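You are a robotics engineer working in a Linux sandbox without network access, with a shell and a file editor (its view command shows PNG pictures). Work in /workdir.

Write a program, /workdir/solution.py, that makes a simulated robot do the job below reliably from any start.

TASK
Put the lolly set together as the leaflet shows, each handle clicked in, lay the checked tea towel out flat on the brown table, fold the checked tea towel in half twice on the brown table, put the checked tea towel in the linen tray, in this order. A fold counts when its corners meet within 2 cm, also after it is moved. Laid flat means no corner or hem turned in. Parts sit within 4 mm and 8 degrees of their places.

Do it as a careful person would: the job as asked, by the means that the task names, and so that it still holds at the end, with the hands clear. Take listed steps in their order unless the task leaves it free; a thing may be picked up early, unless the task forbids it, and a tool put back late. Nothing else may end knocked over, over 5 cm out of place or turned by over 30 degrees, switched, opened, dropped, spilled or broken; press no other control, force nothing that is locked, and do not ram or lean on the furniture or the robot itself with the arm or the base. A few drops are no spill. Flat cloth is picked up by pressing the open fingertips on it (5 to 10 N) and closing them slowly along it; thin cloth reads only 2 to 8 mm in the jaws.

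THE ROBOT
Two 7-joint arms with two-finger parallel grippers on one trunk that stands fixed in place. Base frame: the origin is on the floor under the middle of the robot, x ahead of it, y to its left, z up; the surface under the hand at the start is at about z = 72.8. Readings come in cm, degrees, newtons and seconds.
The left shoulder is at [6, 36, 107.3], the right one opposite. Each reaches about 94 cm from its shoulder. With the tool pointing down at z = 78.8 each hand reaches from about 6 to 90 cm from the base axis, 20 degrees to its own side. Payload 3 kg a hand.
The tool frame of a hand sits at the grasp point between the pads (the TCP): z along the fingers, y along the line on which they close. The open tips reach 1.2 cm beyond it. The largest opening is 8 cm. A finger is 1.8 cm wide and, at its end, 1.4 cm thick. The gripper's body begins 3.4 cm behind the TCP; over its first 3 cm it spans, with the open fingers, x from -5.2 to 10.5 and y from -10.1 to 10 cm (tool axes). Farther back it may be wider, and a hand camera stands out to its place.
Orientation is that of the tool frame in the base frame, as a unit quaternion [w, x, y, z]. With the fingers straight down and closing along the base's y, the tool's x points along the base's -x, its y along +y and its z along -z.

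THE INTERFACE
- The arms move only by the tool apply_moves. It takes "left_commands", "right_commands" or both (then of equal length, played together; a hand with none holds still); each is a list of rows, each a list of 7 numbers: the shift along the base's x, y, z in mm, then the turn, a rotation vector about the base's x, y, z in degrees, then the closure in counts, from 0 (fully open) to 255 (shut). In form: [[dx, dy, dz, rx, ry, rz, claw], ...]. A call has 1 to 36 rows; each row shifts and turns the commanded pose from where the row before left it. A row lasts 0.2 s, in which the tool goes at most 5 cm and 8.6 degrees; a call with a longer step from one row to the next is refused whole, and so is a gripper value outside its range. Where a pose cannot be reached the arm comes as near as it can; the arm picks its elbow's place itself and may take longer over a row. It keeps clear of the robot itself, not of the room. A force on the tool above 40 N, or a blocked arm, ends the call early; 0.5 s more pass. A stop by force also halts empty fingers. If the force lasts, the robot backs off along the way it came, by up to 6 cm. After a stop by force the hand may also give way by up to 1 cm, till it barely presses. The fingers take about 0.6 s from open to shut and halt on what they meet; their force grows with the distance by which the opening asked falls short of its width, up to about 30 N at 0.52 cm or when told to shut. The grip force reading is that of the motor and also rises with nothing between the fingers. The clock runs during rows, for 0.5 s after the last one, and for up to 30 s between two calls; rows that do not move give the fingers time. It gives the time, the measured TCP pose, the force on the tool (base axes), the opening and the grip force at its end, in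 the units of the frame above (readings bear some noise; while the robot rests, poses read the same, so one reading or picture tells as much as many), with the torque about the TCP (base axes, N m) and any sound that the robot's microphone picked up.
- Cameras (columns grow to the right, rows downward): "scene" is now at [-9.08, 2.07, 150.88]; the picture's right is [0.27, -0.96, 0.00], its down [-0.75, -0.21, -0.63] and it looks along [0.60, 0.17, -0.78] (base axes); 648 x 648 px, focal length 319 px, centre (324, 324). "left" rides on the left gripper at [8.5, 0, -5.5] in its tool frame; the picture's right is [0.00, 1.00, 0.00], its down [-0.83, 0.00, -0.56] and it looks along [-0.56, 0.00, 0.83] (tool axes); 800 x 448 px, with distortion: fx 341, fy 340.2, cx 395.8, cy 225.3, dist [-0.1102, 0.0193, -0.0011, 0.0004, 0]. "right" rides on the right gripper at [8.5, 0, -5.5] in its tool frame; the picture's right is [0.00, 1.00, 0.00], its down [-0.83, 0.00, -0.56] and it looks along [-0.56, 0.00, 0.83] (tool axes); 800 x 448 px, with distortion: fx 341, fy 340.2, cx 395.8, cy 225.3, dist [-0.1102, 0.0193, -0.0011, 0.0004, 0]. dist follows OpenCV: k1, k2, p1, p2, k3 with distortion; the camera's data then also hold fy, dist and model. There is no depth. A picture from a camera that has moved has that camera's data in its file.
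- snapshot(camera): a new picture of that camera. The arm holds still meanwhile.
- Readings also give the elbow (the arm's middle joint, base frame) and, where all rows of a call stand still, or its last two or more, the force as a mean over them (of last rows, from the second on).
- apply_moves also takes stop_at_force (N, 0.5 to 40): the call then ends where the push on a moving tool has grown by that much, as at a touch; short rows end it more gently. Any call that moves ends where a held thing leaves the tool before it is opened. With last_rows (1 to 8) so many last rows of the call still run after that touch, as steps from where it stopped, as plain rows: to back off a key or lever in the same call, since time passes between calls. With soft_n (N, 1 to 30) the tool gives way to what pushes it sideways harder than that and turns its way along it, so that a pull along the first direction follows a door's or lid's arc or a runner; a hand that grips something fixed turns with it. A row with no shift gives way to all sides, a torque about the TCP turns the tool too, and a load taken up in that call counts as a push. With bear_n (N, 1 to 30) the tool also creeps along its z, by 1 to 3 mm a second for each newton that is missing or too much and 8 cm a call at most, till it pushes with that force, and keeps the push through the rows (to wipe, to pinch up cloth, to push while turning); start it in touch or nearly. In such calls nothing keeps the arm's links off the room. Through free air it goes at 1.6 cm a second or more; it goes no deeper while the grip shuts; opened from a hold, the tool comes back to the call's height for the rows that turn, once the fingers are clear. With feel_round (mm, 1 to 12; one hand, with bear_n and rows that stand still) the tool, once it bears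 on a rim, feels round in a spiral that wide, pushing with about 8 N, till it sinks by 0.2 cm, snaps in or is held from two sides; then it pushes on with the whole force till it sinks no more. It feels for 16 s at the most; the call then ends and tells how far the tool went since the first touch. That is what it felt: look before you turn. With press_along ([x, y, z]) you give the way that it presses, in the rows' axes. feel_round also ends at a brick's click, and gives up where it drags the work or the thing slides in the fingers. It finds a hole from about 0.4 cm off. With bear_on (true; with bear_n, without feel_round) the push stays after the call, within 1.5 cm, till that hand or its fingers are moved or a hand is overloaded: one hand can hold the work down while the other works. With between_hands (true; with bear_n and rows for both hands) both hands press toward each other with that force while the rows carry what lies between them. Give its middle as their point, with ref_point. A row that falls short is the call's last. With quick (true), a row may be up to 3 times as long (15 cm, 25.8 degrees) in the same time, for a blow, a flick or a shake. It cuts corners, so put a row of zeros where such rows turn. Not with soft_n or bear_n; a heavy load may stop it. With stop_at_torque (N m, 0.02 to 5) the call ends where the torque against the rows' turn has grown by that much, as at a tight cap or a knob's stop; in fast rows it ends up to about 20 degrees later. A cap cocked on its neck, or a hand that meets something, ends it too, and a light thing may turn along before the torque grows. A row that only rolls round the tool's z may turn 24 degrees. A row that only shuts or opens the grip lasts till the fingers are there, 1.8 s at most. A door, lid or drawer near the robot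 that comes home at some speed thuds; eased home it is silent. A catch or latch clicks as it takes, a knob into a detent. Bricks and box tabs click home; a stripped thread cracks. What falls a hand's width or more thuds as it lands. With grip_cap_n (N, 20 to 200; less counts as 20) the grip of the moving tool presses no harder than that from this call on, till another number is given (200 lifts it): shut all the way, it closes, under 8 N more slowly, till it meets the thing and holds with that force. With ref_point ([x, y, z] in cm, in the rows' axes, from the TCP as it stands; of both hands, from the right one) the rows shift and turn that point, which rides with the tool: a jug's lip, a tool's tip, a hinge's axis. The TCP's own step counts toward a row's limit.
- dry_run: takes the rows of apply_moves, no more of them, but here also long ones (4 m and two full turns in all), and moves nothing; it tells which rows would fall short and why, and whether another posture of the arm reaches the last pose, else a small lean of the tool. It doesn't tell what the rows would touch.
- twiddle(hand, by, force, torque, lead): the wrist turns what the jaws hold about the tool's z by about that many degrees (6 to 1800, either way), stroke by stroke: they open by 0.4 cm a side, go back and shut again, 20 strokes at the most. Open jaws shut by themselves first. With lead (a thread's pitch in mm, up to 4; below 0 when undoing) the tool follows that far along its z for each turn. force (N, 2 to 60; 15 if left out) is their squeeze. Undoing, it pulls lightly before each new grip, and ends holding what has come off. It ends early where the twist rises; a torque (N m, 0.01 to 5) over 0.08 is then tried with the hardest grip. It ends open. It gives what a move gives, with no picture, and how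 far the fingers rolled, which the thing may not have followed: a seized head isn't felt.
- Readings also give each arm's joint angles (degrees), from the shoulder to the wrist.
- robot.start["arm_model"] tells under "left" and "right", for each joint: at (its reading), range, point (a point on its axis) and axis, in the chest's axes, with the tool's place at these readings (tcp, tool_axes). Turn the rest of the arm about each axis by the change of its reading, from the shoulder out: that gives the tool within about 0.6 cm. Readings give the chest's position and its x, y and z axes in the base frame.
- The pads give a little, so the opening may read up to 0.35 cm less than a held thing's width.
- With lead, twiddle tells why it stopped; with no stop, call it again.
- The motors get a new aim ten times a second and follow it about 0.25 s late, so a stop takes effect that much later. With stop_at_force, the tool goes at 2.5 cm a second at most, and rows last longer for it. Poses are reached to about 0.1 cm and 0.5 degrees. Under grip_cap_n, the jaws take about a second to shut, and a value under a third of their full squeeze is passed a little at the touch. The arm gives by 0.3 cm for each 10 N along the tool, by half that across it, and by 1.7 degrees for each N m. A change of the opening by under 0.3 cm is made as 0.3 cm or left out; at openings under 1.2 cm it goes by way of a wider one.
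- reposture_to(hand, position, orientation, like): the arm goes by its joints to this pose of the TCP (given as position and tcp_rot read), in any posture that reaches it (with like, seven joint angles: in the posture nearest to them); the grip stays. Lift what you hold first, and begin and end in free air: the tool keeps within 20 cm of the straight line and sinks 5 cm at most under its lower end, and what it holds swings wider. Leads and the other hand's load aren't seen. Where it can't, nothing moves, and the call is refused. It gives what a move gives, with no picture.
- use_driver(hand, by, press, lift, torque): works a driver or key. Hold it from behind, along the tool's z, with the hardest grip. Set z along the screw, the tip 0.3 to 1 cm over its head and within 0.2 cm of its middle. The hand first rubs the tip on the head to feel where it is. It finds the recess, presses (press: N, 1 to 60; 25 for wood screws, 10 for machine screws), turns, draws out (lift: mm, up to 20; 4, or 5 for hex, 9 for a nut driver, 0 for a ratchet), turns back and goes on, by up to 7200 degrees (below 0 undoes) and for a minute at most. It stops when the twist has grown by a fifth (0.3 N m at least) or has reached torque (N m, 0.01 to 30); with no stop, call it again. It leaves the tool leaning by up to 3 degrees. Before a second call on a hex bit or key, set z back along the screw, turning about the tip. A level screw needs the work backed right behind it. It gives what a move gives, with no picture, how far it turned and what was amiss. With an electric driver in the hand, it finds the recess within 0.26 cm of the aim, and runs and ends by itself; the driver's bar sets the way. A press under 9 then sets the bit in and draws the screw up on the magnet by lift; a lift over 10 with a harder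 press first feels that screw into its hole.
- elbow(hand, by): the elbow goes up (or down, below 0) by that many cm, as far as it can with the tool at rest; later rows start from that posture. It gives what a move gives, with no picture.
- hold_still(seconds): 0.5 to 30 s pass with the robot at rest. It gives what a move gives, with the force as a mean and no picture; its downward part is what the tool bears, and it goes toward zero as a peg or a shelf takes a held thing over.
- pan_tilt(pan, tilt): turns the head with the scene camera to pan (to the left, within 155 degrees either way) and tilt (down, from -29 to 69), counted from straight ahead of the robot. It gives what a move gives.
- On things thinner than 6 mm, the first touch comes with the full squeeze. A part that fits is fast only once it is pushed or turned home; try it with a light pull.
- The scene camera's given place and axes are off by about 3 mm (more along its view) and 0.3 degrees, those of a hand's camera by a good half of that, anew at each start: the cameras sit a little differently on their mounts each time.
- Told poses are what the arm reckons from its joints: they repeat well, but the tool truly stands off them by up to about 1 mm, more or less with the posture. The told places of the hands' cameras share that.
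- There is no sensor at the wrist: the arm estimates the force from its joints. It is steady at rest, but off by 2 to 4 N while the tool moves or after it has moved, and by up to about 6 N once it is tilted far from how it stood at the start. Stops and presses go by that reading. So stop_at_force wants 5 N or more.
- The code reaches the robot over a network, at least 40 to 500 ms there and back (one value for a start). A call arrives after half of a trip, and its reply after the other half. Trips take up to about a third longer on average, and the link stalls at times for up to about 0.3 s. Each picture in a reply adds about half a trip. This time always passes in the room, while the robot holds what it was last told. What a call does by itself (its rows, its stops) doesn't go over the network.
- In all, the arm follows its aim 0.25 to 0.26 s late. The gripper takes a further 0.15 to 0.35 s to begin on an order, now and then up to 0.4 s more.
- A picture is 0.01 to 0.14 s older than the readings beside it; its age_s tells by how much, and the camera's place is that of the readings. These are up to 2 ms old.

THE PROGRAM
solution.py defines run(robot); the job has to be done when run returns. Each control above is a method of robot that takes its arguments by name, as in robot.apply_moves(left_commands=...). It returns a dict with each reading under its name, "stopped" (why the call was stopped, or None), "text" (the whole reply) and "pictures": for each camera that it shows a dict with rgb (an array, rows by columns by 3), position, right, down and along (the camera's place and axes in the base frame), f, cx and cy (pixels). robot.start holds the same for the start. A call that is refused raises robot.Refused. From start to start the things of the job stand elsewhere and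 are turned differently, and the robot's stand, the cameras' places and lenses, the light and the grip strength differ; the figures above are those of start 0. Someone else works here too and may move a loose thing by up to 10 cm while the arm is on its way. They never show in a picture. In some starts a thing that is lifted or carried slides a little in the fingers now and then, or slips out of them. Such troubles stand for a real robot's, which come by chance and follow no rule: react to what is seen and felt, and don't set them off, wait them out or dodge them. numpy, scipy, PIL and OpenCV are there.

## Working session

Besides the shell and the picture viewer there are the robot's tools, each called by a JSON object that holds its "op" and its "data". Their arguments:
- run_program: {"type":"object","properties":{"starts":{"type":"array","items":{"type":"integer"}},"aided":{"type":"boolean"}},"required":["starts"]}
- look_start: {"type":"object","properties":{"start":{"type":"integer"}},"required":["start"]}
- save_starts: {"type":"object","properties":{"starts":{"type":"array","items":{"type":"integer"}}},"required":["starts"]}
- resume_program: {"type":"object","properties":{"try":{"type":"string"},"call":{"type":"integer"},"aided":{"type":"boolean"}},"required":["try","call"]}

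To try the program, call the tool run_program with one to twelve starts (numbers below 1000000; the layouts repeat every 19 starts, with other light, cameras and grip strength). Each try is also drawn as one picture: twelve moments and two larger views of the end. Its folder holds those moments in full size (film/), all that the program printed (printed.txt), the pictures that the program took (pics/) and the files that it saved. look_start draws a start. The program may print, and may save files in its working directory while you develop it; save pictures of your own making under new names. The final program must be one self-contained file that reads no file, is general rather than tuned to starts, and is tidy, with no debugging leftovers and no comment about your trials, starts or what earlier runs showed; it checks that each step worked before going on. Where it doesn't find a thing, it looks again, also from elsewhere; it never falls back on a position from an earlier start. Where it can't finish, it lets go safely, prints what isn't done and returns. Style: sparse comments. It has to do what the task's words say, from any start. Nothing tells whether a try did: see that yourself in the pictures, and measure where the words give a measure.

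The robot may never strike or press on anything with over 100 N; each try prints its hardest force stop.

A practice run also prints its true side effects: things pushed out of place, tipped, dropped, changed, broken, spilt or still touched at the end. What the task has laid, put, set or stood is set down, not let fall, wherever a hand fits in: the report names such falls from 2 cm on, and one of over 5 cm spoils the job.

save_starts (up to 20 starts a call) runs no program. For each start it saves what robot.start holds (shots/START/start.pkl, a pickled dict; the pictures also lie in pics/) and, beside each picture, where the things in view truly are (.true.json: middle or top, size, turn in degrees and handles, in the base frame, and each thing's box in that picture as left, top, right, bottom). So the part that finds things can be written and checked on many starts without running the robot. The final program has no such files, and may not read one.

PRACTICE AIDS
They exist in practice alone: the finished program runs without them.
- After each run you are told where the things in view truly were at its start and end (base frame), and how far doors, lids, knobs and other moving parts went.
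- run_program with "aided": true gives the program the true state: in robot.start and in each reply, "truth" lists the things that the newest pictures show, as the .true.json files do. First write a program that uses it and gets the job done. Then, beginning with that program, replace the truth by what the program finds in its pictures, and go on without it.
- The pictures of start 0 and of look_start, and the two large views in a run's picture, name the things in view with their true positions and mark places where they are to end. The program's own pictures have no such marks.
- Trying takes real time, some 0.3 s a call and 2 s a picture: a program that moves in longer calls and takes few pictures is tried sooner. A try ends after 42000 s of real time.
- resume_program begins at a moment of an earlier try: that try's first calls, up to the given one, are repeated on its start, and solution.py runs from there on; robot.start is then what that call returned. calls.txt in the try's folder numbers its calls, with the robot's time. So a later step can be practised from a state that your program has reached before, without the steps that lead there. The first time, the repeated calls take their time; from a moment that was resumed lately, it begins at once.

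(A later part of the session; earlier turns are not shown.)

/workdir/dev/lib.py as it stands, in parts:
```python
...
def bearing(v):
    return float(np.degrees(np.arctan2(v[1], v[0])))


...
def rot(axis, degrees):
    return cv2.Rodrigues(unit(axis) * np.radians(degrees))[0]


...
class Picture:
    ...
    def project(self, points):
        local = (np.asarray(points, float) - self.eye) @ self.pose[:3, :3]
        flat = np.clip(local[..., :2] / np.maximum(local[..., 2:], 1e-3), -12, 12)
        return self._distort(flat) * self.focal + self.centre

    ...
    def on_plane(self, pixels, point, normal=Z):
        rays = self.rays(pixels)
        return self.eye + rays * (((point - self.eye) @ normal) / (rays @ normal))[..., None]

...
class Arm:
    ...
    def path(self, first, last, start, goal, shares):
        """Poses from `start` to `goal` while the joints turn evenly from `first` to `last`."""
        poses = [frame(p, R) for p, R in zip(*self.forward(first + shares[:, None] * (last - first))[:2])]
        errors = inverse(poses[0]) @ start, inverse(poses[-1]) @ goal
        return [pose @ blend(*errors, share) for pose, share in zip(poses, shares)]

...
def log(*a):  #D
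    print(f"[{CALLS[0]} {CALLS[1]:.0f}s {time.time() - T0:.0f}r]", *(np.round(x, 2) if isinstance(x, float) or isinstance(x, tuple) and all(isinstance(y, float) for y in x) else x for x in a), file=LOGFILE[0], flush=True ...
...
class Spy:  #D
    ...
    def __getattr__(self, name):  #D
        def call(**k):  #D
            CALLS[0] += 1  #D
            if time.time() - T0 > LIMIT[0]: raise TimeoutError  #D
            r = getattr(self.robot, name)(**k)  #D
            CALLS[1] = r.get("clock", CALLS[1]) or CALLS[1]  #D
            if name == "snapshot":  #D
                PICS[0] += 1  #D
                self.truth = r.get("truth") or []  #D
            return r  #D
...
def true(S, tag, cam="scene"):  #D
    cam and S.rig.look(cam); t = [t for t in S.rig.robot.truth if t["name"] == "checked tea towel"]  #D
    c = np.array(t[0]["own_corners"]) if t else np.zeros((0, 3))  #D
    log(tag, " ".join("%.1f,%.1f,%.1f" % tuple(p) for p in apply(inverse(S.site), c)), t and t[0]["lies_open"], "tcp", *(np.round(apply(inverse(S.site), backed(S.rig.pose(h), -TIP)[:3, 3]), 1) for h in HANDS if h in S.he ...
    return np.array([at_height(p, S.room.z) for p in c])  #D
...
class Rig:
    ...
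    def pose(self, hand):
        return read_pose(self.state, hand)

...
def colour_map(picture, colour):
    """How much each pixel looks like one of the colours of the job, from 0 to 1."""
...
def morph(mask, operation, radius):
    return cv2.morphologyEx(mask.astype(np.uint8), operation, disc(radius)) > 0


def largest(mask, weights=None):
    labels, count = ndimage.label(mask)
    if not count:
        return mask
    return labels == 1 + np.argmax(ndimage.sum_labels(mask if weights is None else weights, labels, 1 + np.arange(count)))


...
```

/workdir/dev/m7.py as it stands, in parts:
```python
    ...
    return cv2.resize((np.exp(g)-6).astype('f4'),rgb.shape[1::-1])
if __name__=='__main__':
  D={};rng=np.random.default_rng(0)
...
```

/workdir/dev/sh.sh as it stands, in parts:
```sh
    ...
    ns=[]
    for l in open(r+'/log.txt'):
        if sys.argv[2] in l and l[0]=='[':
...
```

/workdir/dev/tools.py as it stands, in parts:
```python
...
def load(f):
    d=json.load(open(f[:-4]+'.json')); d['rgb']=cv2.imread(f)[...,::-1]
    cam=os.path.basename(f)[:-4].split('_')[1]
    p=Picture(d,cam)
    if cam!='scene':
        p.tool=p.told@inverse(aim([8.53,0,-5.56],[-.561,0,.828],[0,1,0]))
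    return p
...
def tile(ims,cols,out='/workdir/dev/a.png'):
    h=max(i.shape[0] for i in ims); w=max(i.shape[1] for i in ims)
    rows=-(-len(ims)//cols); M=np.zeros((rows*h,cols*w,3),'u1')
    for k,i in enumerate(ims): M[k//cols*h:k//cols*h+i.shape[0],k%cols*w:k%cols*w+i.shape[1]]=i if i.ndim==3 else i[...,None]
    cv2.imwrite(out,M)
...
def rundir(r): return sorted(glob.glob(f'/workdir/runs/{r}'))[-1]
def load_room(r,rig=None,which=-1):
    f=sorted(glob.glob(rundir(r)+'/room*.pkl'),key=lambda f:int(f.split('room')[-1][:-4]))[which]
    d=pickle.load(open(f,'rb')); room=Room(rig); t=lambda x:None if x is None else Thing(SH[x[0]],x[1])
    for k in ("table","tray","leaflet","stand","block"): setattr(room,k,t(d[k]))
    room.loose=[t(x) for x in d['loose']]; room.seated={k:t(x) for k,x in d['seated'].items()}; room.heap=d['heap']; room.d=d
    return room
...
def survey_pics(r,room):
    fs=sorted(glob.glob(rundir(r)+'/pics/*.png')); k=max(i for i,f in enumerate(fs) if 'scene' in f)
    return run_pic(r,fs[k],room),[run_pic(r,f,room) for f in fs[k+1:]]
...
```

View /workdir/dev/a.png

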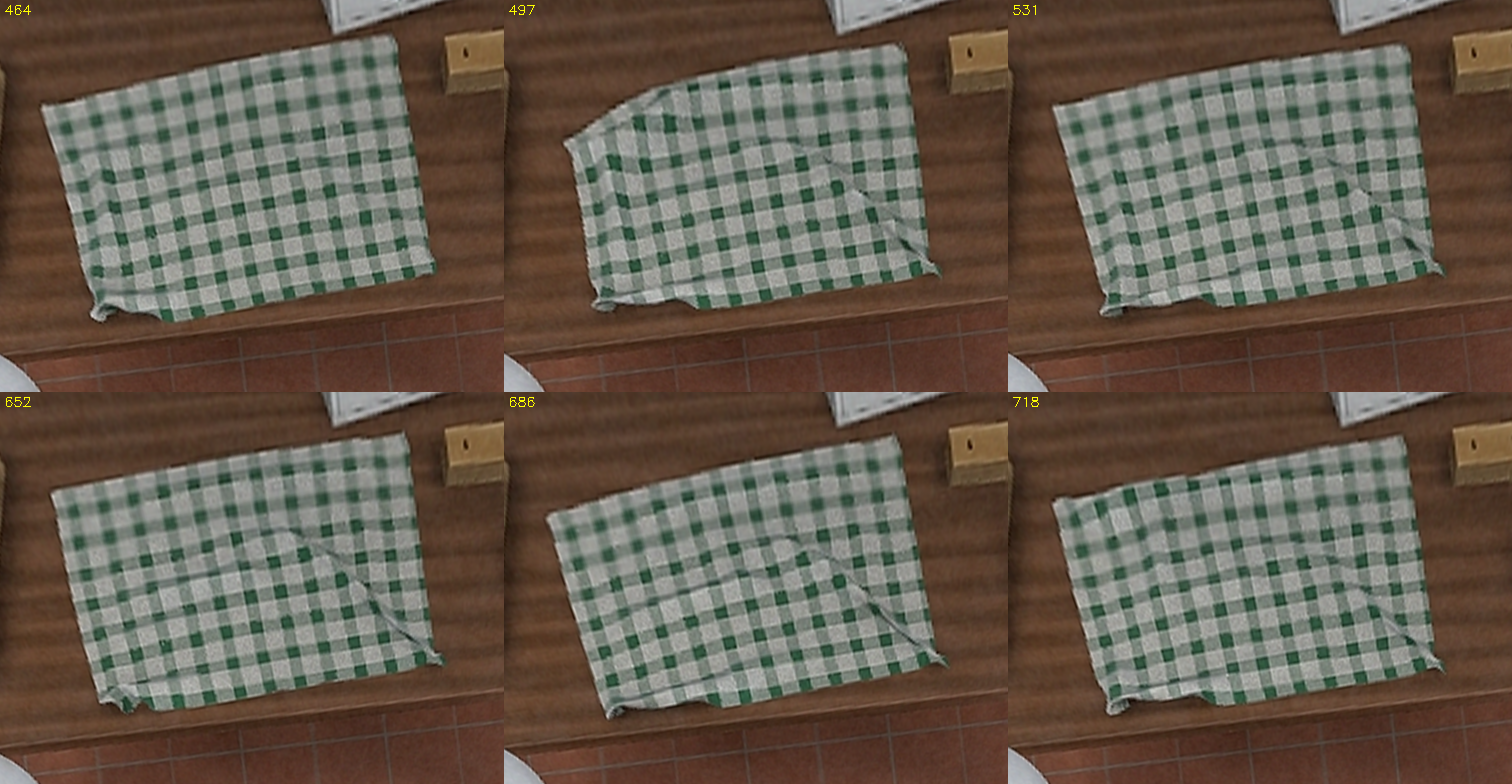

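```bash
cd /workdir/dev; cat > v3.py <<'E'
# v3.py run cols k [maxn]: rectified top views after each lay
from tools import *
import re
def top(p,c,w=72,h=56,k=8,z=None,yaw=0):
    u,v=np.meshgrid(np.arange(int(w*k)),np.arange(int(h*k)))
    L=np.stack([h/2-v/k,w/2-u/k,0*u],-1)@rot(Z,yaw).T
    P=L+[c[0],c[1],z]
    px=p.project(P).astype('f4')
    return cv2.remap(p.rgb[...,::-1].copy(),px[...,0],px[...,1],cv2.INTER_CUBIC)
if __name__=='__main__':
  ims=[]
  for r in sys.argv[3:]:
    r,*sel=r.split(':'); room=load_room(r+'*'); k=float(sys.argv[2])
    calls=[l for l in open(rundir(r+'*')+'/calls.txt') if 'snapshot' in l]
    fs=sorted(glob.glob(rundir(r+'*')+'/pics/*.png'),key=lambda f:int(os.path.basename(f).split('_')[0])); fs=[f for f in fs if not os.path.basename(f).startswith('000')]
    num={int(re.findall(r'\d+',l)[0]):f for l,f in zip(calls,fs)}
    L=[l for l in open(rundir(r+'*')+'/log.txt') if 'SHEET' in l and float(l.split('SHEET')[1].split()[0])>.6]
    if sel: L=[L[int(i)] for i in sel[0].split(',') if int(i)<len(L)]
    for l in L:
        n=int(l[1:].split()[0]); p=load(num[n])
        m=colour_map(p,'check')>.5; m=largest(morph(m,cv2.MORPH_CLOSE,5)); P=p.on_plane(np.argwhere(m)[:,::-1],np.array([0,0,room.z]),Z); c=(P.min(0)+P.max(0))/2
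        im=top(p,c,62,46,k=k,z=room.z+.2,yaw=bearing(room.table.pose[:3,0])); cv2.putText(im,r[4:]+' c%d '%n+os.path.basename(num[n])[:4],(4,14),0,.45,(0,255,255)); ims.append(im)
  tile(ims,int(sys.argv[1]))
E
head -3 ../runs/086_start3/calls.txt; python3 v3.py 4 6.5 086_start3:0,1,4,9 086_start5:0,4,8,9 086_start15:0,3,4,8 086_start24:0,1,4,8
```

```text
1 0.2 s snapshot
2 0.6 s snapshot
3 2.4 s apply_moves
```

View /workdir/dev/a.png

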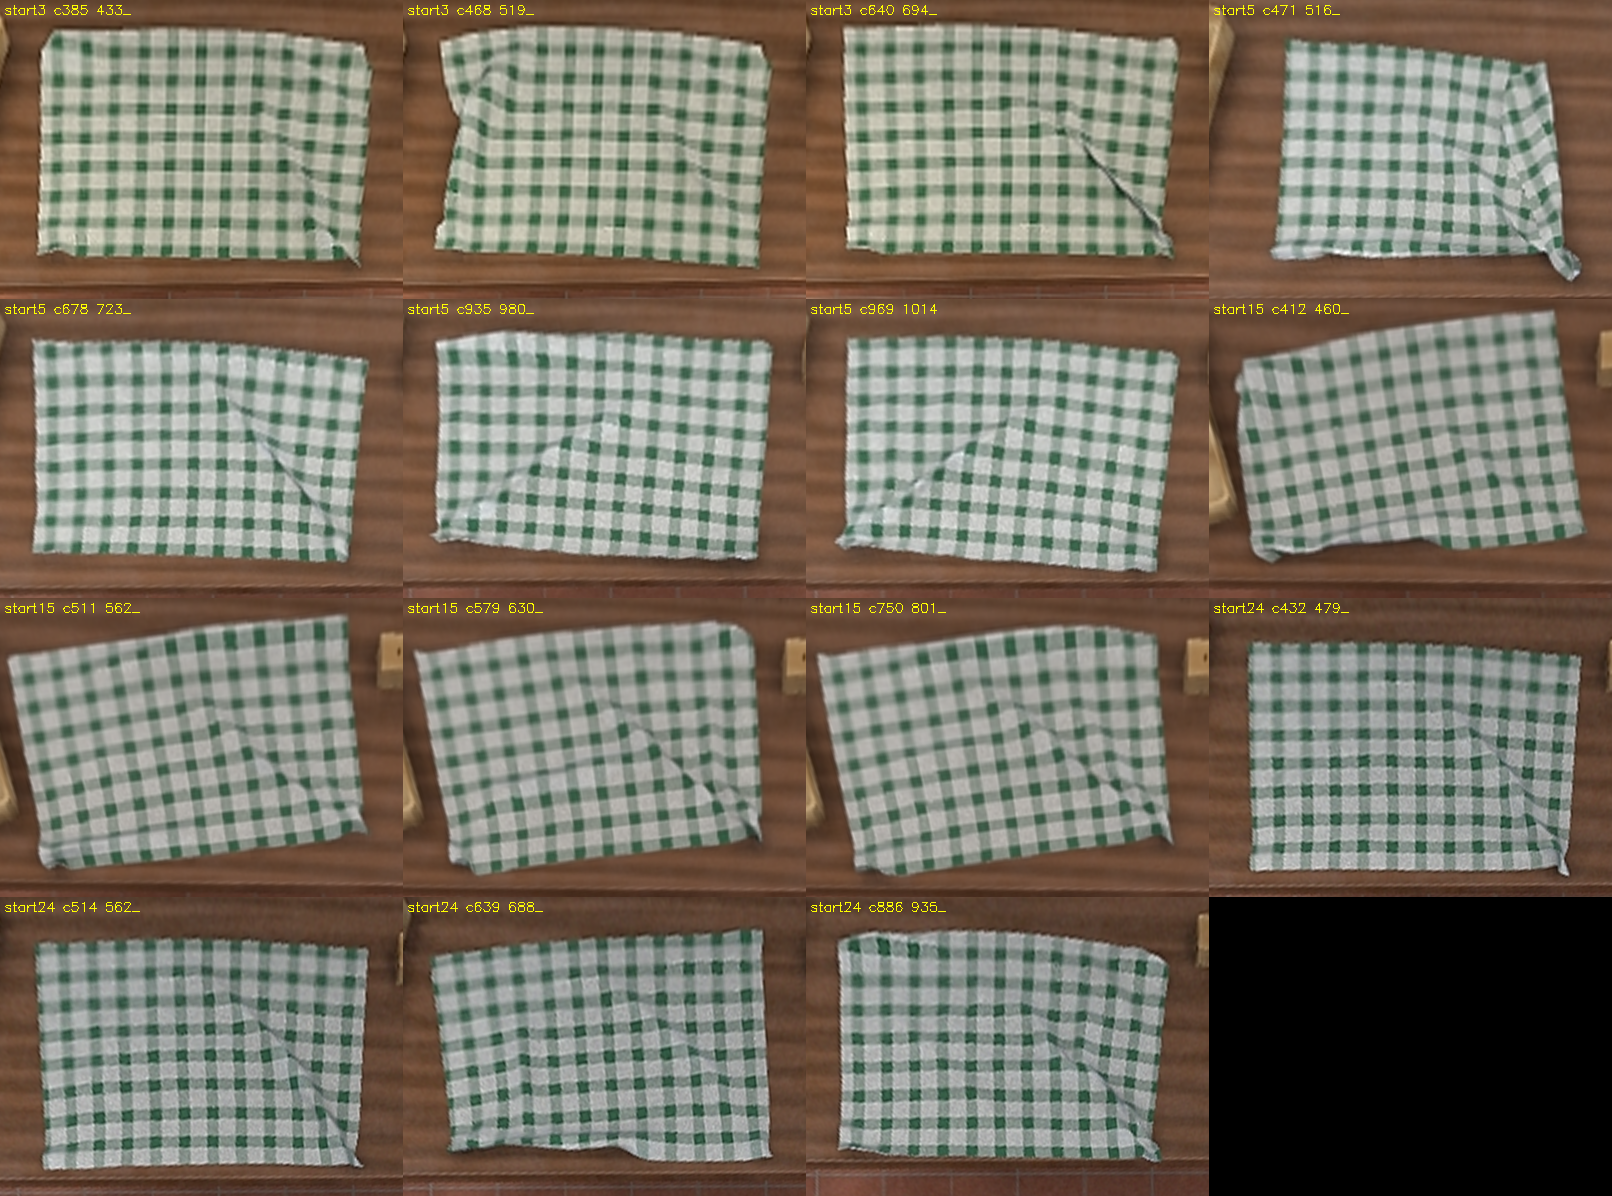

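```bash
cd /workdir; cat src/34_fold.py src/35_rim.py
```

```text
class Folding(Towel):
    """Folds by lifting the towel at both ends of its middle line and laying it down to one side."""

    ROLL_ROOM = 20

    def crease(self, place, half, *stops):
        """Ways for hands that hold a crease along the y of a place."""
        return {h: [(apply(place, [ahead, SIDE[h] * half, height]), -SIDE[h] * place[:3, 1]) for ahead, height in stops] for h in HANDS}

    def awkward(self, place, half, *aheads):
        """A rough cost of holding a crease ahead of a place: arms stretched, cramped or passing over the other hand."""
        tips, lacks = {h: apply(place, [(ahead, SIDE[h] * half, 0) for ahead in aheads]) for h in HANDS}, []
        for hand, arm in self.rig.arms.items():
            out, across = (tips[hand] - arm.shoulder) * [1, 1, 0], tips[OTHER[hand]] - tips[hand]
            aside = -SIDE[hand] * np.cross(unit(out), across)[:, 2]
            lacks += [(norm(out) - 76) / 8, (38 - norm(out)) / 10, ((out * across).sum(1) < 0) * (19 - aside) / 5]
        return (np.maximum(lacks, 0) ** 2).sum(0).max()

    def strain(self, ways, plan):
        """How awkward it is for the arms to follow their ways from given stances."""
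        try:
            return np.mean([cost for cost, _ in self.track(ways, plan)])
        except Failure:
            return np.inf

    def stroke_off(self, way, stroke, width):
        """Opens the jaws on the move, so that the rear fingers lay the pinched ridges flat."""
        rows = {hand: [] for hand in HANDS}
        for share, hand in itertools.product((0.25, 0.5, 0.75, 1, 1, 1), HANDS):
            self.rig.asked[hand] = share * width
            rows[hand].append(self.rig.row(hand, stroke / 12 * way))
        self.rig.send(rows)
        left, right = map(self.tips, HANDS)
        with contextlib.suppress(Failure):
            self.carry(self.crease(midway(left, right), norm(left - right) / 2, (stroke / 2, 1)), speed=1.0, smooth=1, settle=0)
        self.held.clear()
        self.rig.move_both({hand: shifted(backed(self.rig.pose(hand), 3), 3 * Z) for hand in HANDS}, speed=1.0)

    def half_places(self):
        """Places for the first crease, best first: the towel has to slide from there to the rim."""
        room, options = self.room, []
        things, lane = cKDTree(room.obstacles()[:, :2]), LANE.skin[LANE.skin[:, 2] < 0.1]
        for ahead, left, turn in itertools.product((3, 7), range(-4, 36, 2), range(-90, 91, 15)):
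            place = room.rim @ frame(left * Y, rot(Z, turn)) @ frame(-HALF.mean(0))
            place = shifted(place, (ahead - room.rim_distance(apply(place, HALF)).min()) * room.rim[:3, 0])
            side = self.near_end(apply(place, HALF))[0]
            free = [things.query(apply(blend(side, room.rim, share), lane)[:, :2])[0].min() for share in (0, 0.25, 0.5, 0.75)]
            cost = self.awkward(place, 16.5, -24, 0) + self.awkward(side, 10.5, 4) + norm(np.divide(gap(side, room.rim), (60, 60))) ** 2
            options.append((cost + tightness(free[0] - 2, 5.0) + tightness(min(free) - 0.5, 2.0), place))
        return [option for option in sorted(options, key=lambda option: option[0])[:12] if option[0] < np.inf]

    def near_end(self, corners):
        """The end of the folded towel that faces the rim, and the hand on the side of its hems."""
        ends = (midway(*corners[[2, 1]]), "left"), (midway(*corners[[0, 3]]), "right")
        return min(ends, key=lambda end: gap(end[0], self.room.rim)[1])

    def lifting(self, start, top, half, height):
        shares = ((0, 0.25), (0.33, 0.65), (0.67, 0.9), (1, 1))
        return joined(*(self.crease(blend(start, top, across), half, (0, up * height)) for across, up in shares))

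    def fold_once(self, corners):
        """Returns the corners of the folded towel, those of the crease first."""
        places, options = self.half_places(), []
        for grips in self.middle_grips(corners, 6.5, 1.3):
            cost, plan = self.pinch_plan(grips)
            start, half = midway(grips["left"][0], grips["right"][0]), norm(grips["left"][0] - grips["right"][0]) / 2
            for rank, place in places if plan else ():
                lift = self.lifting(start, place @ frame(-(1.15 * HALF_DROP + 4) * X), half, HALF_DROP + 4)
                lay = self.crease(place, half, (-17, HALF_DROP / 2 + 3.3), (-3, 2.5), (0, 1))
                options.append((cost + rank + self.strain(joined(lift, lay, self.crease(place, half, (6.5, 2))), plan), grips, lift, lay, place))
        log("fold options", np.array([o[0] for o in options]), np.array([p[0] for p in places])[[0, -1]])  #D
        cost, *choice = min(options, key=lambda option: option[0], default=[np.inf])
        if cost == np.inf:
            raise Failure("the arms cannot fold the towel where it lies")
        grips, lift, lay, place = choice
        log("place", apply(inverse(self.site), place[:3, 3])[:2], round(bearing(place[:3, 0]) - bearing(self.site[:3, 0])))  #D
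        # The lower layer comes out a little short when the crease rolls over.
        ahead = np.cross(grips["right"][1], Z)
        self.pinch({hand: (spot - FOLD_BIAS * ahead, *rest) for hand, (spot, *rest) in grips.items()})
        self.carry(lift, speed=2.0, smooth=3)
        self.rig.rest(2.0)
        errs(self, "up 1")  #D
        self.carry(lay, speed=2.0, smooth=3)
        self.stroke_off(place[:3, 0], 6.0, 6.0)
        return apply(place, HALF)

    def check_half(self, corners):
        corners, lacks = self.measure(corners, 0.4)
        errs(self, "FOLD1", None)  #D
        if np.abs(sides_of(corners) - [SHORT, LONG / 2] * 2).max() > 2.5:
            raise Failure("the first fold is askew")
        return corners


def midway(left, right):
    """The level frame in the middle between two points, with its y toward the first."""
    return frame((left + right) / 2, rot(Z, bearing(left - right) - 90))


def joined(*ways):
    return {hand: [stop for way in ways for stop in way[hand]] for hand in HANDS}


class Rim(Towel):
    """Takes all layers of the folded towel by their faces where one side of it sticks out over the table's rim.

    A side is a frame in the middle of that side, with its x into the cloth. A stop tells how far ahead of a side
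    and how high the near fingertips are, how far the tools lean and, optionally, how wide the jaws are.
    """

    OVERHANG, SPAN, BITE = 2.5, 10.5, 3.6
    IN_TRAY = frame(-8.0 * X)
    hems = "left"
    TRAY_STOPS = (12, 22, 35), (14.5, 16.3, 35), (12, 12.3, 35), (5.5, 4.2, 22), (BITE, 1.9, 22)

    @property
    def rim(self):
        return self.room.rim

    def abreast(self, side, ahead, height, lean=0.0, width=0.0, span=SPAN):
        return {h: backed(side @ frame((ahead, SIDE[h] * span, height), rot(Y, -lean)) @ down(width / 2 * X, -90 * SIDE[h]), TIP)
                for h in HANDS}

    def follow(self, side, *stops, **options):
        tools = [self.abreast(side, *stop) for stop in stops]
        stopped = self.rig.move_both({h: [t[h] for t in tools] for h in HANDS}, **options)
        self.check_holds()
        self.room.check(stopped, tools[-1])

    def work_jaws(self, side, first, last, rows):
        """Goes evenly from one stop to the next, opening included; the jaws are told a row ahead, as they begin late."""
        stops = np.linspace(first, last, rows + 1)
        tools = [self.abreast(side, *stop) for stop in [*stops, last]]
        self.room.check(self.rig.play({h: [t[h] for t in tools] for h in HANDS}, [*stops[1:, 3], last[3], last[3]]), tools[-1])

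    def feel(self):
        rig, self.room.rim = self.rig, self.room.rim_site()
        rig.asked.update(left=0.0, right=0.0)
        self.room.travel(self.abreast(self.rim, -4, 6))
        self.follow(self.rim, (-4, 1), speed=1.0)
        for hand in HANDS:
            if rig.probe(hand, self.abreast(self.rim, -4, -1.2)[hand], 0.4, 7) \
                    or not rig.probe(hand, self.abreast(self.rim, 2, -1.2)[hand], 0.3, 6):
                raise Failure("the table's rim is not where it was seen")
        log("felt", *(apply(inverse(self.rim), self.tips(h))[0] + 1.42 for h in HANDS), self.rim[:3, 3])  #D
        self.room.rim = midway(*(at_height(self.tips(h), self.room.z) for h in HANDS)) @ frame(1.42 * X)
        self.follow(self.rim, (-2.2, -1), (-2.2, 6), speed=1.5)

    def draw_out(self, side):
        """Slides the towel under the fingertips until that side of it overhangs."""
        rig, depth = self.rig, self.OVERHANG + 2.1
        rig.asked.update(left=0.0, right=0.0)
        self.room.travel(self.abreast(side, depth, 10))
        side = self.side_below(side)
        self.follow(side, (depth, 2), speed=0.8)
        for hand, tool in self.abreast(side, depth, -0.6).items():
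            rig.probe(hand, tool, 0.16, 6)
        way = [blend(side, self.rim @ frame(-self.OVERHANG * X), share) @ inverse(side) for share in np.linspace(0, 1, 7)[1:]]
        stopped = rig.move_both({h: [motion @ rig.pose(h) for motion in way] for h in HANDS},
                                speed=0.8, turn=3.0, settle=2, bear_n=4, press_along=[0, 0, -1])
        self.room.check(stopped, {})
        self.follow(self.rim, (2.1, 6), speed=1.5)
        errs(self, "at rim", "left")  #D

    def clears_plate(self, *stop):
        bodies = [Thing(GRIPPER, tool) for tool in self.abreast(self.rim, *stop).values()]
        return Thing(PLATE, np.eye(4)).distance(skin_of(bodies)).min() > 0.45

    def scoop(self):
        """Slips the near fingers under the overhang from the sides, lifts it with the backs of their pads and shuts the jaws on it."""
        rig = self.rig
        lean, dip = next((s for s in SCOOPS if self.clears_plate(-0.45, -s[1], s[0], OPEN, 15.5)), SCOOPS[-1])
        last = next((angle for angle in (lean, lean - 6) if self.clears_plate(-0.3, 0.4, angle)), 15)
        last = PAR.get("last", last)  #D
        rig.asked.update(left=OPEN, right=OPEN)
        # Leaning high up takes the wrists round their straight posture.
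        self.room.travel(self.abreast(self.rim, 12, 25, 10))
        self.follow(self.rim, (10, 22, lean, OPEN), (4, 8, lean, OPEN), (-0.45, 3, lean, OPEN, 15.5), speed=1.5, turn=4.0)
        self.follow(self.rim, (-0.45, -dip, lean, OPEN, 15.5), speed=0.6, settle=2)
        self.follow(self.rim, (-0.45, -dip, lean, OPEN), speed=0.6, settle=2)
        errs(self, f"under {lean} {last}", "left"); rig.look("right")  #D
        self.follow(self.rim, (-0.3, 0.4, lean, OPEN), speed=0.3)
        self.work_jaws(self.rim, (-0.3, 0.4, lean, OPEN), (-0.3, 0.4, last, 0), 12)
        self.held = dict.fromkeys(HANDS, 0)
        errs(self, "shut", "left"); rig.look("right")  #D
        self.follow(self.rim, (5, 6, max(last, 25)), (14, 21, max(last, 25)), speed=1.5, smooth=3)

    def let_go(self, side, height, lean):
        """Lays the held side down and draws the near fingers out from under it."""
        self.follow(side, (self.BITE, height, lean), speed=0.8, smooth=2)
        errs(self, "down", "left")  #D
        self.held.clear()
        self.work_jaws(side, (self.BITE, height, lean, 0), (self.BITE - 0.5, height, lean, 4), 6)
        self.follow(side, (0, height, lean, 4), (-0.6, height + 2, lean, 4), (1, height + 10, 10, 4), speed=0.7)
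        errs(self, "let go", None)  #D

    def check_packet(self, side, floor=0.0):
        """A layer that sticks out makes the folded towel longer or wider than a quarter."""
        hems = [apply(inverse(side), Outline(self.room, self.rig.look(hand), floor + 0.5).hems) for hand in HANDS]
        lengths = np.array([np.ptp(points[SIDE[hand] * points[:, 1] > 7, 0]) for hand, points in zip(HANDS, hems)])
        width = hems[0][:, 1].max() - hems[1][:, 1].min()
        errs(self, f"PACKET {lengths} {width:.1f} |", None)  #D
        if np.abs(lengths - SHORT / 2).max() > 2 or abs(width - LONG / 2) > 2:
            raise Failure("the second fold is askew")

    def side_below(self, guess, outward=0.0):
        """The side whose corners the hands' cameras see under them, measured from the towel's own corners."""
        corners = {}
        for hand in HANDS:
            outline, ahead, across = Outline(self.room, self.rig.look(hand)), guess[:3, 0], -SIDE[hand] * guess[:3, 1]
            tip = outline.corner_like(guess[:3, 3] - LONG / 4 * across, unit(ahead + across), 5.0).tip
            corners[hand] = tip - sum(outline.reach(tip, way) * way for way in (ahead, across))
        errs(self, f"below {np.ravel(apply(inverse(self.site), [*corners.values()])[:, :2])} |", None)  #D
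        if abs(norm(corners["left"] - corners["right"]) - LONG / 2) > 2.5:
            raise Failure("a side of the folded towel does not lie straight")
        return frame(corners[self.hems], midway(*corners.values())[:3, :3]) @ frame((outward - LONG / 4) * SIDE[self.hems] * Y)

    def fold_again(self, side, hems):
        """Hangs the towel from one end, draws its lower half onto the table and lays the upper half back over it."""
        self.hems = hems
        self.draw_out(side)
        self.scoop()
        self.follow(self.rim, (10, SHORT), (-4, SHORT), speed=2.0, turn=4.0, smooth=3)
        self.rig.rest(2.0)
        self.follow(self.rim, (-4, SHORT - 7), speed=1.5, smooth=2)
        self.follow(self.rim, (27.5, 15.3, 20), speed=2.0, smooth=4)
        self.follow(self.rim, (20.5, 15, 25), (14.5, 10.5, 25), speed=1.4, smooth=4)
        side = self.side_below(self.rim @ frame(3.5 * X), 0.3)
        self.follow(side, (7.5, 7.6, 25), (5.5, 4.5, 25), speed=0.8, smooth=2)
        side = self.side_below(side, 0.3)
        self.let_go(side, 1.6, 25)
        self.check_packet(side)
        return side

    def berth(self):
        """The nearest place for the tray at which both hands reach into it; its x runs across the tray."""
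        room, now, options = self.room, self.room.tray.pose, []
        things = room.obstacles(room.tray)
        taken = np.vstack([things[things[:, 2] < room.z + 1], apply(self.rim, PACKET.skin - self.OVERHANG * X)])
        kept = np.vstack([taken, apply(self.rim, PACKET.skin * [0.6, 1.25, 1] - 3 * X)])
        for ahead, left, turn in itertools.product(range(12, 40, 2), range(-4, 44, 2), range(-30, 41, 10)):
            place = self.rim @ frame((ahead, left, 0), rot(Z, turn))
            pose = min((place @ frame(R=rot(Z, quarter)) for quarter in (90, -90)), key=lambda p: gap(p, now)[1])
            overhang = max(-room.rim_distance(apply(pose, TRAY.corners)).min(), 0)
            if overhang < 3 and clearance([Thing(TRAY, pose)], kept) > 2.5 \
                    and clearance([Thing(TRAY, blend(now, pose, share)) for share in (0.25, 0.5, 0.75)], taken) > 1.5:
                options.append(((sum(gap(pose, now)) + abs(turn)) / 100 + (overhang / 3) ** 2, place))
        tools = [[self.abreast(place @ self.IN_TRAY, *stop) for stop in self.TRAY_STOPS] for _, place in options]
        costs, joints = np.array([cost for cost, _ in options]), {}
        for hand, arm in self.rig.arms.items() if options else ():
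            angles, slack = arm.solve([[stop[hand] for stop in stops] for stops in tools])
            joints[hand], slack = angles.reshape(len(tools), -1, 7), slack.reshape(len(tools), -1).min(1)
            costs += np.where(slack < 4, np.inf, np.maximum(20 - slack, 0) / 15)
        for k in np.argsort(costs)[:np.isfinite(costs).sum()]:
            if all(clearance(hand_parts(stop["left"], 1.6) + hand_parts(stop["right"], 1.6), things) > 2
                   and room.room_between({h: joints[h][k, n] for h in HANDS}) > 2 for n, stop in enumerate(tools[k])):
                log("berth", costs[k], apply(inverse(self.rim), options[k][1][:3, 3])[:2], round(gap(options[k][1], self.rim)[1]))  #D
                return options[k][1]
        raise Failure("there is no place for the tray within both arms' reach")

    def lay_in(self, berth):
        tray = min((self.room.tray.pose @ frame(R=rot(Z, quarter)) for quarter in (90, -90)), key=lambda place: gap(place, berth)[1])
        self.scoop()
        side, (over, inside, *along, last) = tray @ self.IN_TRAY, self.TRAY_STOPS
        self.follow(blend(self.rim, side, 0.5), over, speed=2.0, turn=4.0, smooth=2)
        self.follow(side, over, speed=2.0, turn=4.0, smooth=3)
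        self.rig.rest(2.0)
        self.follow(side, inside, speed=0.8, smooth=2, settle=4)
        errs(self, "inside", "left")  #D
        self.follow(side, *along, speed=1.5, smooth=3)
        self.let_go(side, *last[1:])
        self.check_packet(side, TRAY_FLOOR)


SCOOPS = (40, 3.0), (35, 2.7), (30, 2.4), (26, 2.1), (22, 2.0)
```

```bash
cd /workdir; cat src/05_rig.py; cat dev/xt.py; cat dev/ctx.py; cat dev/x21.py; python3 - <<'E'
import json
for t in json.load(open('/workdir/shots/13/pics/000_scene.true.json')):
    if 'towel' in str(t): print(t)
E
```

```text
class Rig:
    """The robot, driven by absolute poses."""

    def __init__(self, robot):
        self.robot = robot
        self.state = robot.start
        self.arms = {h: Arm(robot.start, h) for h in HANDS}
        self.asked = {h: OPEN for h in HANDS}
        self.mounts = {h: inverse(self.pose(h)) @ self.shoot(h).told for h in HANDS}
        self.mount_errors = {h: np.eye(4) for h in HANDS}

    def pose(self, hand):
        return read_pose(self.state, hand)

    def place(self, hand):
        return np.array(self.state[hand + "_position"], float)

    def opening(self, hand):
        return float(self.state[hand + "_gripper_width"])

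    def force(self, hand):
        return np.array(self.state[hand + "_wrist_force"], float)

    def heard(self, *sounds):
        return any(line.startswith("heard") and sound in line for line in self.state["text"].splitlines() for sound in sounds)

    def joints(self, hand):
        return np.array(self.state[hand + "_joint angles"], float)

    def shoot(self, camera):
        return Picture(self.robot.snapshot(camera=camera)["pictures"][camera], camera)

    def look(self, camera):
        picture = self.shoot(camera)
        if camera in HANDS:
            picture.tool, picture.opening = picture.told @ inverse(self.mounts[camera]), self.opening(camera)
            picture.pose = picture.told @ self.mount_errors[camera]
        return picture

    def row(self, hand, shift=(0, 0, 0), turn=(0, 0, 0)):
        claw = float(np.clip(255 * (1 - self.asked[hand] / OPEN), 0, 255))
        return [*(10.0 * float(s) for s in shift), *map(float, turn), claw]

    def send(self, rows, **options):
        self.state = self.robot.apply_moves(**{h + "_commands": r for h, r in rows.items()}, **options)
        return self.state["stopped"]

    def play(self, tracks, widths=None, **options):
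        """Runs through one pose a row for each hand, and one opening if given; returns why it stopped early, or None."""
        count = len(next(iter(tracks.values())))
        for first in range(0, count, 36):
            rows = {}
            for hand, track in tracks.items():
                now, rows[hand] = self.pose(hand), []
                for k, goal in enumerate(track[first:first + 36], first):
                    shift, turn = goal[:3, 3] - now[:3, 3], rotvec(goal[:3, :3] @ now[:3, :3].T)
                    share = 1 / max(1, norm(shift) / 4.95, norm(turn) / 8.55)
                    self.asked[hand] = widths[k] if widths else self.asked[hand]
                    rows[hand].append(self.row(hand, shift * share, turn * share))
                    now = blend(now, goal, share)
            stopped = self.send(rows, **options)
            if stopped:
                return stopped
        return None

    def move_both(self, goals, speed=4.0, turn=8.0, settle=1, smooth=1, **options):
        """Straight moves through each hand's list of poses, in step with each other, averaged over `smooth` rows."""
        ways = {h: [self.pose(h)] + (g if isinstance(g, list) else [g]) for h, g in goals.items()}
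        tracks = {h: [] for h in ways}
        for leg in range(len(next(iter(ways.values()))) - 1):
            spans = np.array([gap(way[leg], way[leg + 1]) for way in ways.values()])
            count = max(1, int(np.ceil((spans / [speed, turn]).max())))
            for hand, way in ways.items():
                tracks[hand] += [blend(way[leg], way[leg + 1], (k + 1) / count) for k in range(count)]
        for hand, way in ways.items():
            track = np.array(way[:1] * (smooth - 1) + tracks[hand] + way[-1:] * (settle + smooth - 1))
            tracks[hand] = [frame(track[k - smooth:k, :3, 3].mean(0), track[k - 1, :3, :3]) for k in range(smooth, len(track) + 1)]
        return self.play(tracks, **options)

    def move(self, hand, goal, **options):
        return self.move_both({hand: goal}, **options)

    def probe(self, hand, goal, speed, force):
        """Moves toward the goal until something stops the hand twice at one place; tells whether it did."""
        for _ in range(6):
            before = self.place(hand)
            if not self.move(hand, goal, speed=speed, stop_at_force=force):
                return False
            if norm(self.place(hand) - before) < 0.15:
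                break
            speed = min(speed, 0.16)
        return True

    def swing(self, ways, speed):
        """Follows each hand's poses, slowly where it sinks near the table, and ends in the posture of its last joints."""
        steps = np.array([[(*gap(a, b), (a[2, 3] - b[2, 3]) * (b[2, 3] < TABLE_HEIGHT + 16)) for a, b in zip(poses, poses[1:])]
                          for poses, _ in ways.values()])
        rows = np.concatenate([[0], np.cumsum((steps / [speed, 8.2, 1.5]).max((0, 2)) + 1e-6)])
        marks = np.interp(np.linspace(0, rows[-1], int(rows[-1]) + 2)[1:-1], rows, np.arange(len(rows)))
        stopped = self.play({h: [blend(*poses[int(m):int(m) + 2], m % 1) for m in marks] + [poses[-1]] * 2
                             for h, (poses, _) in ways.items()})
        for hand, (poses, joints) in ways.items():
            drift = np.diff(self.arms[hand].balls([self.joints(hand), joints[-1]]), axis=0)[0]
            if not stopped and (norm(drift).max() > 9 or not self.is_at(hand, poses[-1])):
                if self.place(hand)[2] > TABLE_HEIGHT + 20:
                    self.reposture(hand, poses[-1], joints[-1])
                elif drift[3, 2] > 1:
                    self.state = self.robot.elbow(hand=hand, by=float(drift[3, 2]))
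                    log("  elbow", hand, drift[3], np.diff(self.arms[hand].balls([self.joints(hand), joints[-1]]), axis=0)[0][3], gap(self.pose(hand), poses[-1]))  #D
        return stopped

    def is_at(self, hand, goal, within=0.5):
        shift, turn = gap(self.pose(hand), goal)
        return shift < within and turn < 6 * within

    def reposture(self, hand, goal, joints):
        x, y, z, w = Rotation.from_matrix(goal[:3, :3]).as_quat().tolist()
        try:
            self.state = self.robot.reposture_to(hand=hand, position=goal[:3, 3].tolist(),
                                                 orientation=[w, x, y, z], like=joints.tolist())
        except self.robot.Refused:
            if not self.is_at(hand, goal):
                raise Failure(f"the {hand} arm finds no way to its goal") from None

    def grip(self, hands, width, wait=1, **options):
        hands = [hands] if isinstance(hands, str) else list(hands)
        for hand in hands:
            self.asked[hand] = width
        self.send({h: [self.row(h)] * (1 + wait) for h in hands}, **options)
        return self.opening(hands[0])

    def rest(self, seconds=0.5):
        self.state = self.robot.hold_still(seconds=seconds)

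    def turn_head(self, pan, tilt):
        self.state = self.robot.pan_tilt(pan=float(pan), tilt=float(tilt))



def show(rig,tag,hs=HANDS):
    for h in ([hs] if isinstance(hs,str) else hs): log(tag,h,rig.place(h),rig.force(h),rig.opening(h),rig.state[h+'_finger_force'])
    if extra(rig): log('     ',extra(rig))
def run(robot):
    import traceback
    LIMIT[0]=PAR.get("limit",900); room=restore(robot)
    try: experiment(room,room.rig)
    except Exception as e: log(*[l.strip()[:150] for l in traceback.format_exc().splitlines() if "File" in l or not l.startswith(" ")][-4:]); print('EXC',repr(e)[:80])
# usage: ctx.py RUNGLOB...  -> writes /tmp/ctx.py with restore(robot); context chosen by the scene camera's focal length
from tools import *
def plain(x):
    if isinstance(x,np.ndarray): return ('nd',x.shape,np.round(x,6).ravel().tolist())
    if isinstance(x,dict): return {k:plain(v) for k,v in x.items()}
    if isinstance(x,(list,tuple)): return type(x)(plain(v) for v in x)
    if isinstance(x,np.generic): return x.item()
    return x
C={}
for r in sys.argv[1:]:
    fs=glob.glob(rundir(r)+'/pics/*_scene.json'); j=json.load(open(fs[0])); k=json.load(open(glob.glob(rundir(r)+'/pics/*_left.json')[0]))
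    C[(j['f'],k['f'],k['cx'])]=plain(load_room(r).d)
print(list(C))
open('/tmp/ctx.py','w').write(f'''
CTX={C!r}
def restore(robot):
    def un(x):
        if isinstance(x,tuple) and len(x)==3 and x[0]=='nd': return np.array(x[2]).reshape(x[1])
        if isinstance(x,dict): return {{k:un(v) for k,v in x.items()}}
        if isinstance(x,(list,tuple)): return type(x)(un(v) for v in x)
        return x
    robot=Spy(robot); a,b=(robot.snapshot(camera=c)["pictures"][c] for c in ("scene","left"))
    d=un(CTX[min(CTX,key=lambda k:norm(np.subtract(k,(a['f'],b['f'],b['cx']))))])
    rig=Rig.__new__(Rig); rig.robot=robot; rig.arms={{h:Arm(d['start'],h) for h in HANDS}}
    rig.mounts,rig.mount_errors=d['mounts'],d['errors']; rig.rest()
    rig.asked={{h:0.0 if rig.state[h+'_finger_force']>10 else rig.opening(h) for h in HANDS}}
    SH={{s.name:s for s in (MOULD,HANDLE,FUNNEL,STAND,BLOCK,TRAY,LEAFLET,TABLE)}}
    room=Room(rig); t=lambda x:None if x is None else Thing(SH[x[0]],x[1])
    for k in ("table","tray","leaflet","stand","block"): setattr(room,k,t(d[k]))
    room.loose=[t(x) for x in d['loose']]; room.seated={{k:t(x) for k,x in d['seated'].items()}}; room.heap=d['heap']; room.felt=True
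    robot.start=d['start']; dump(room,'room0.pkl')
    return room
''')
def sheet(S):
    outline = S.overview(); pose, length, width, dents = outline.sheet()
    true(S, f"SHEET {outline.area/LONG/SHORT:.2f} {length:.1f} {width:.1f} corners {dents[:, 0]} hems {dents[:, 4:-4].max(1)} |", None)
    return outline, apply(pose, np.sign(CORNERS) * [width / 2, length / 2, 0])
def experiment(room,rig):
    S=Spreading(room); room.tray=Thing(TRAY_WALLS,room.tray.pose)
    S.unfold(sheet(S)[0]); S.lay_out(); sheet(S)
```

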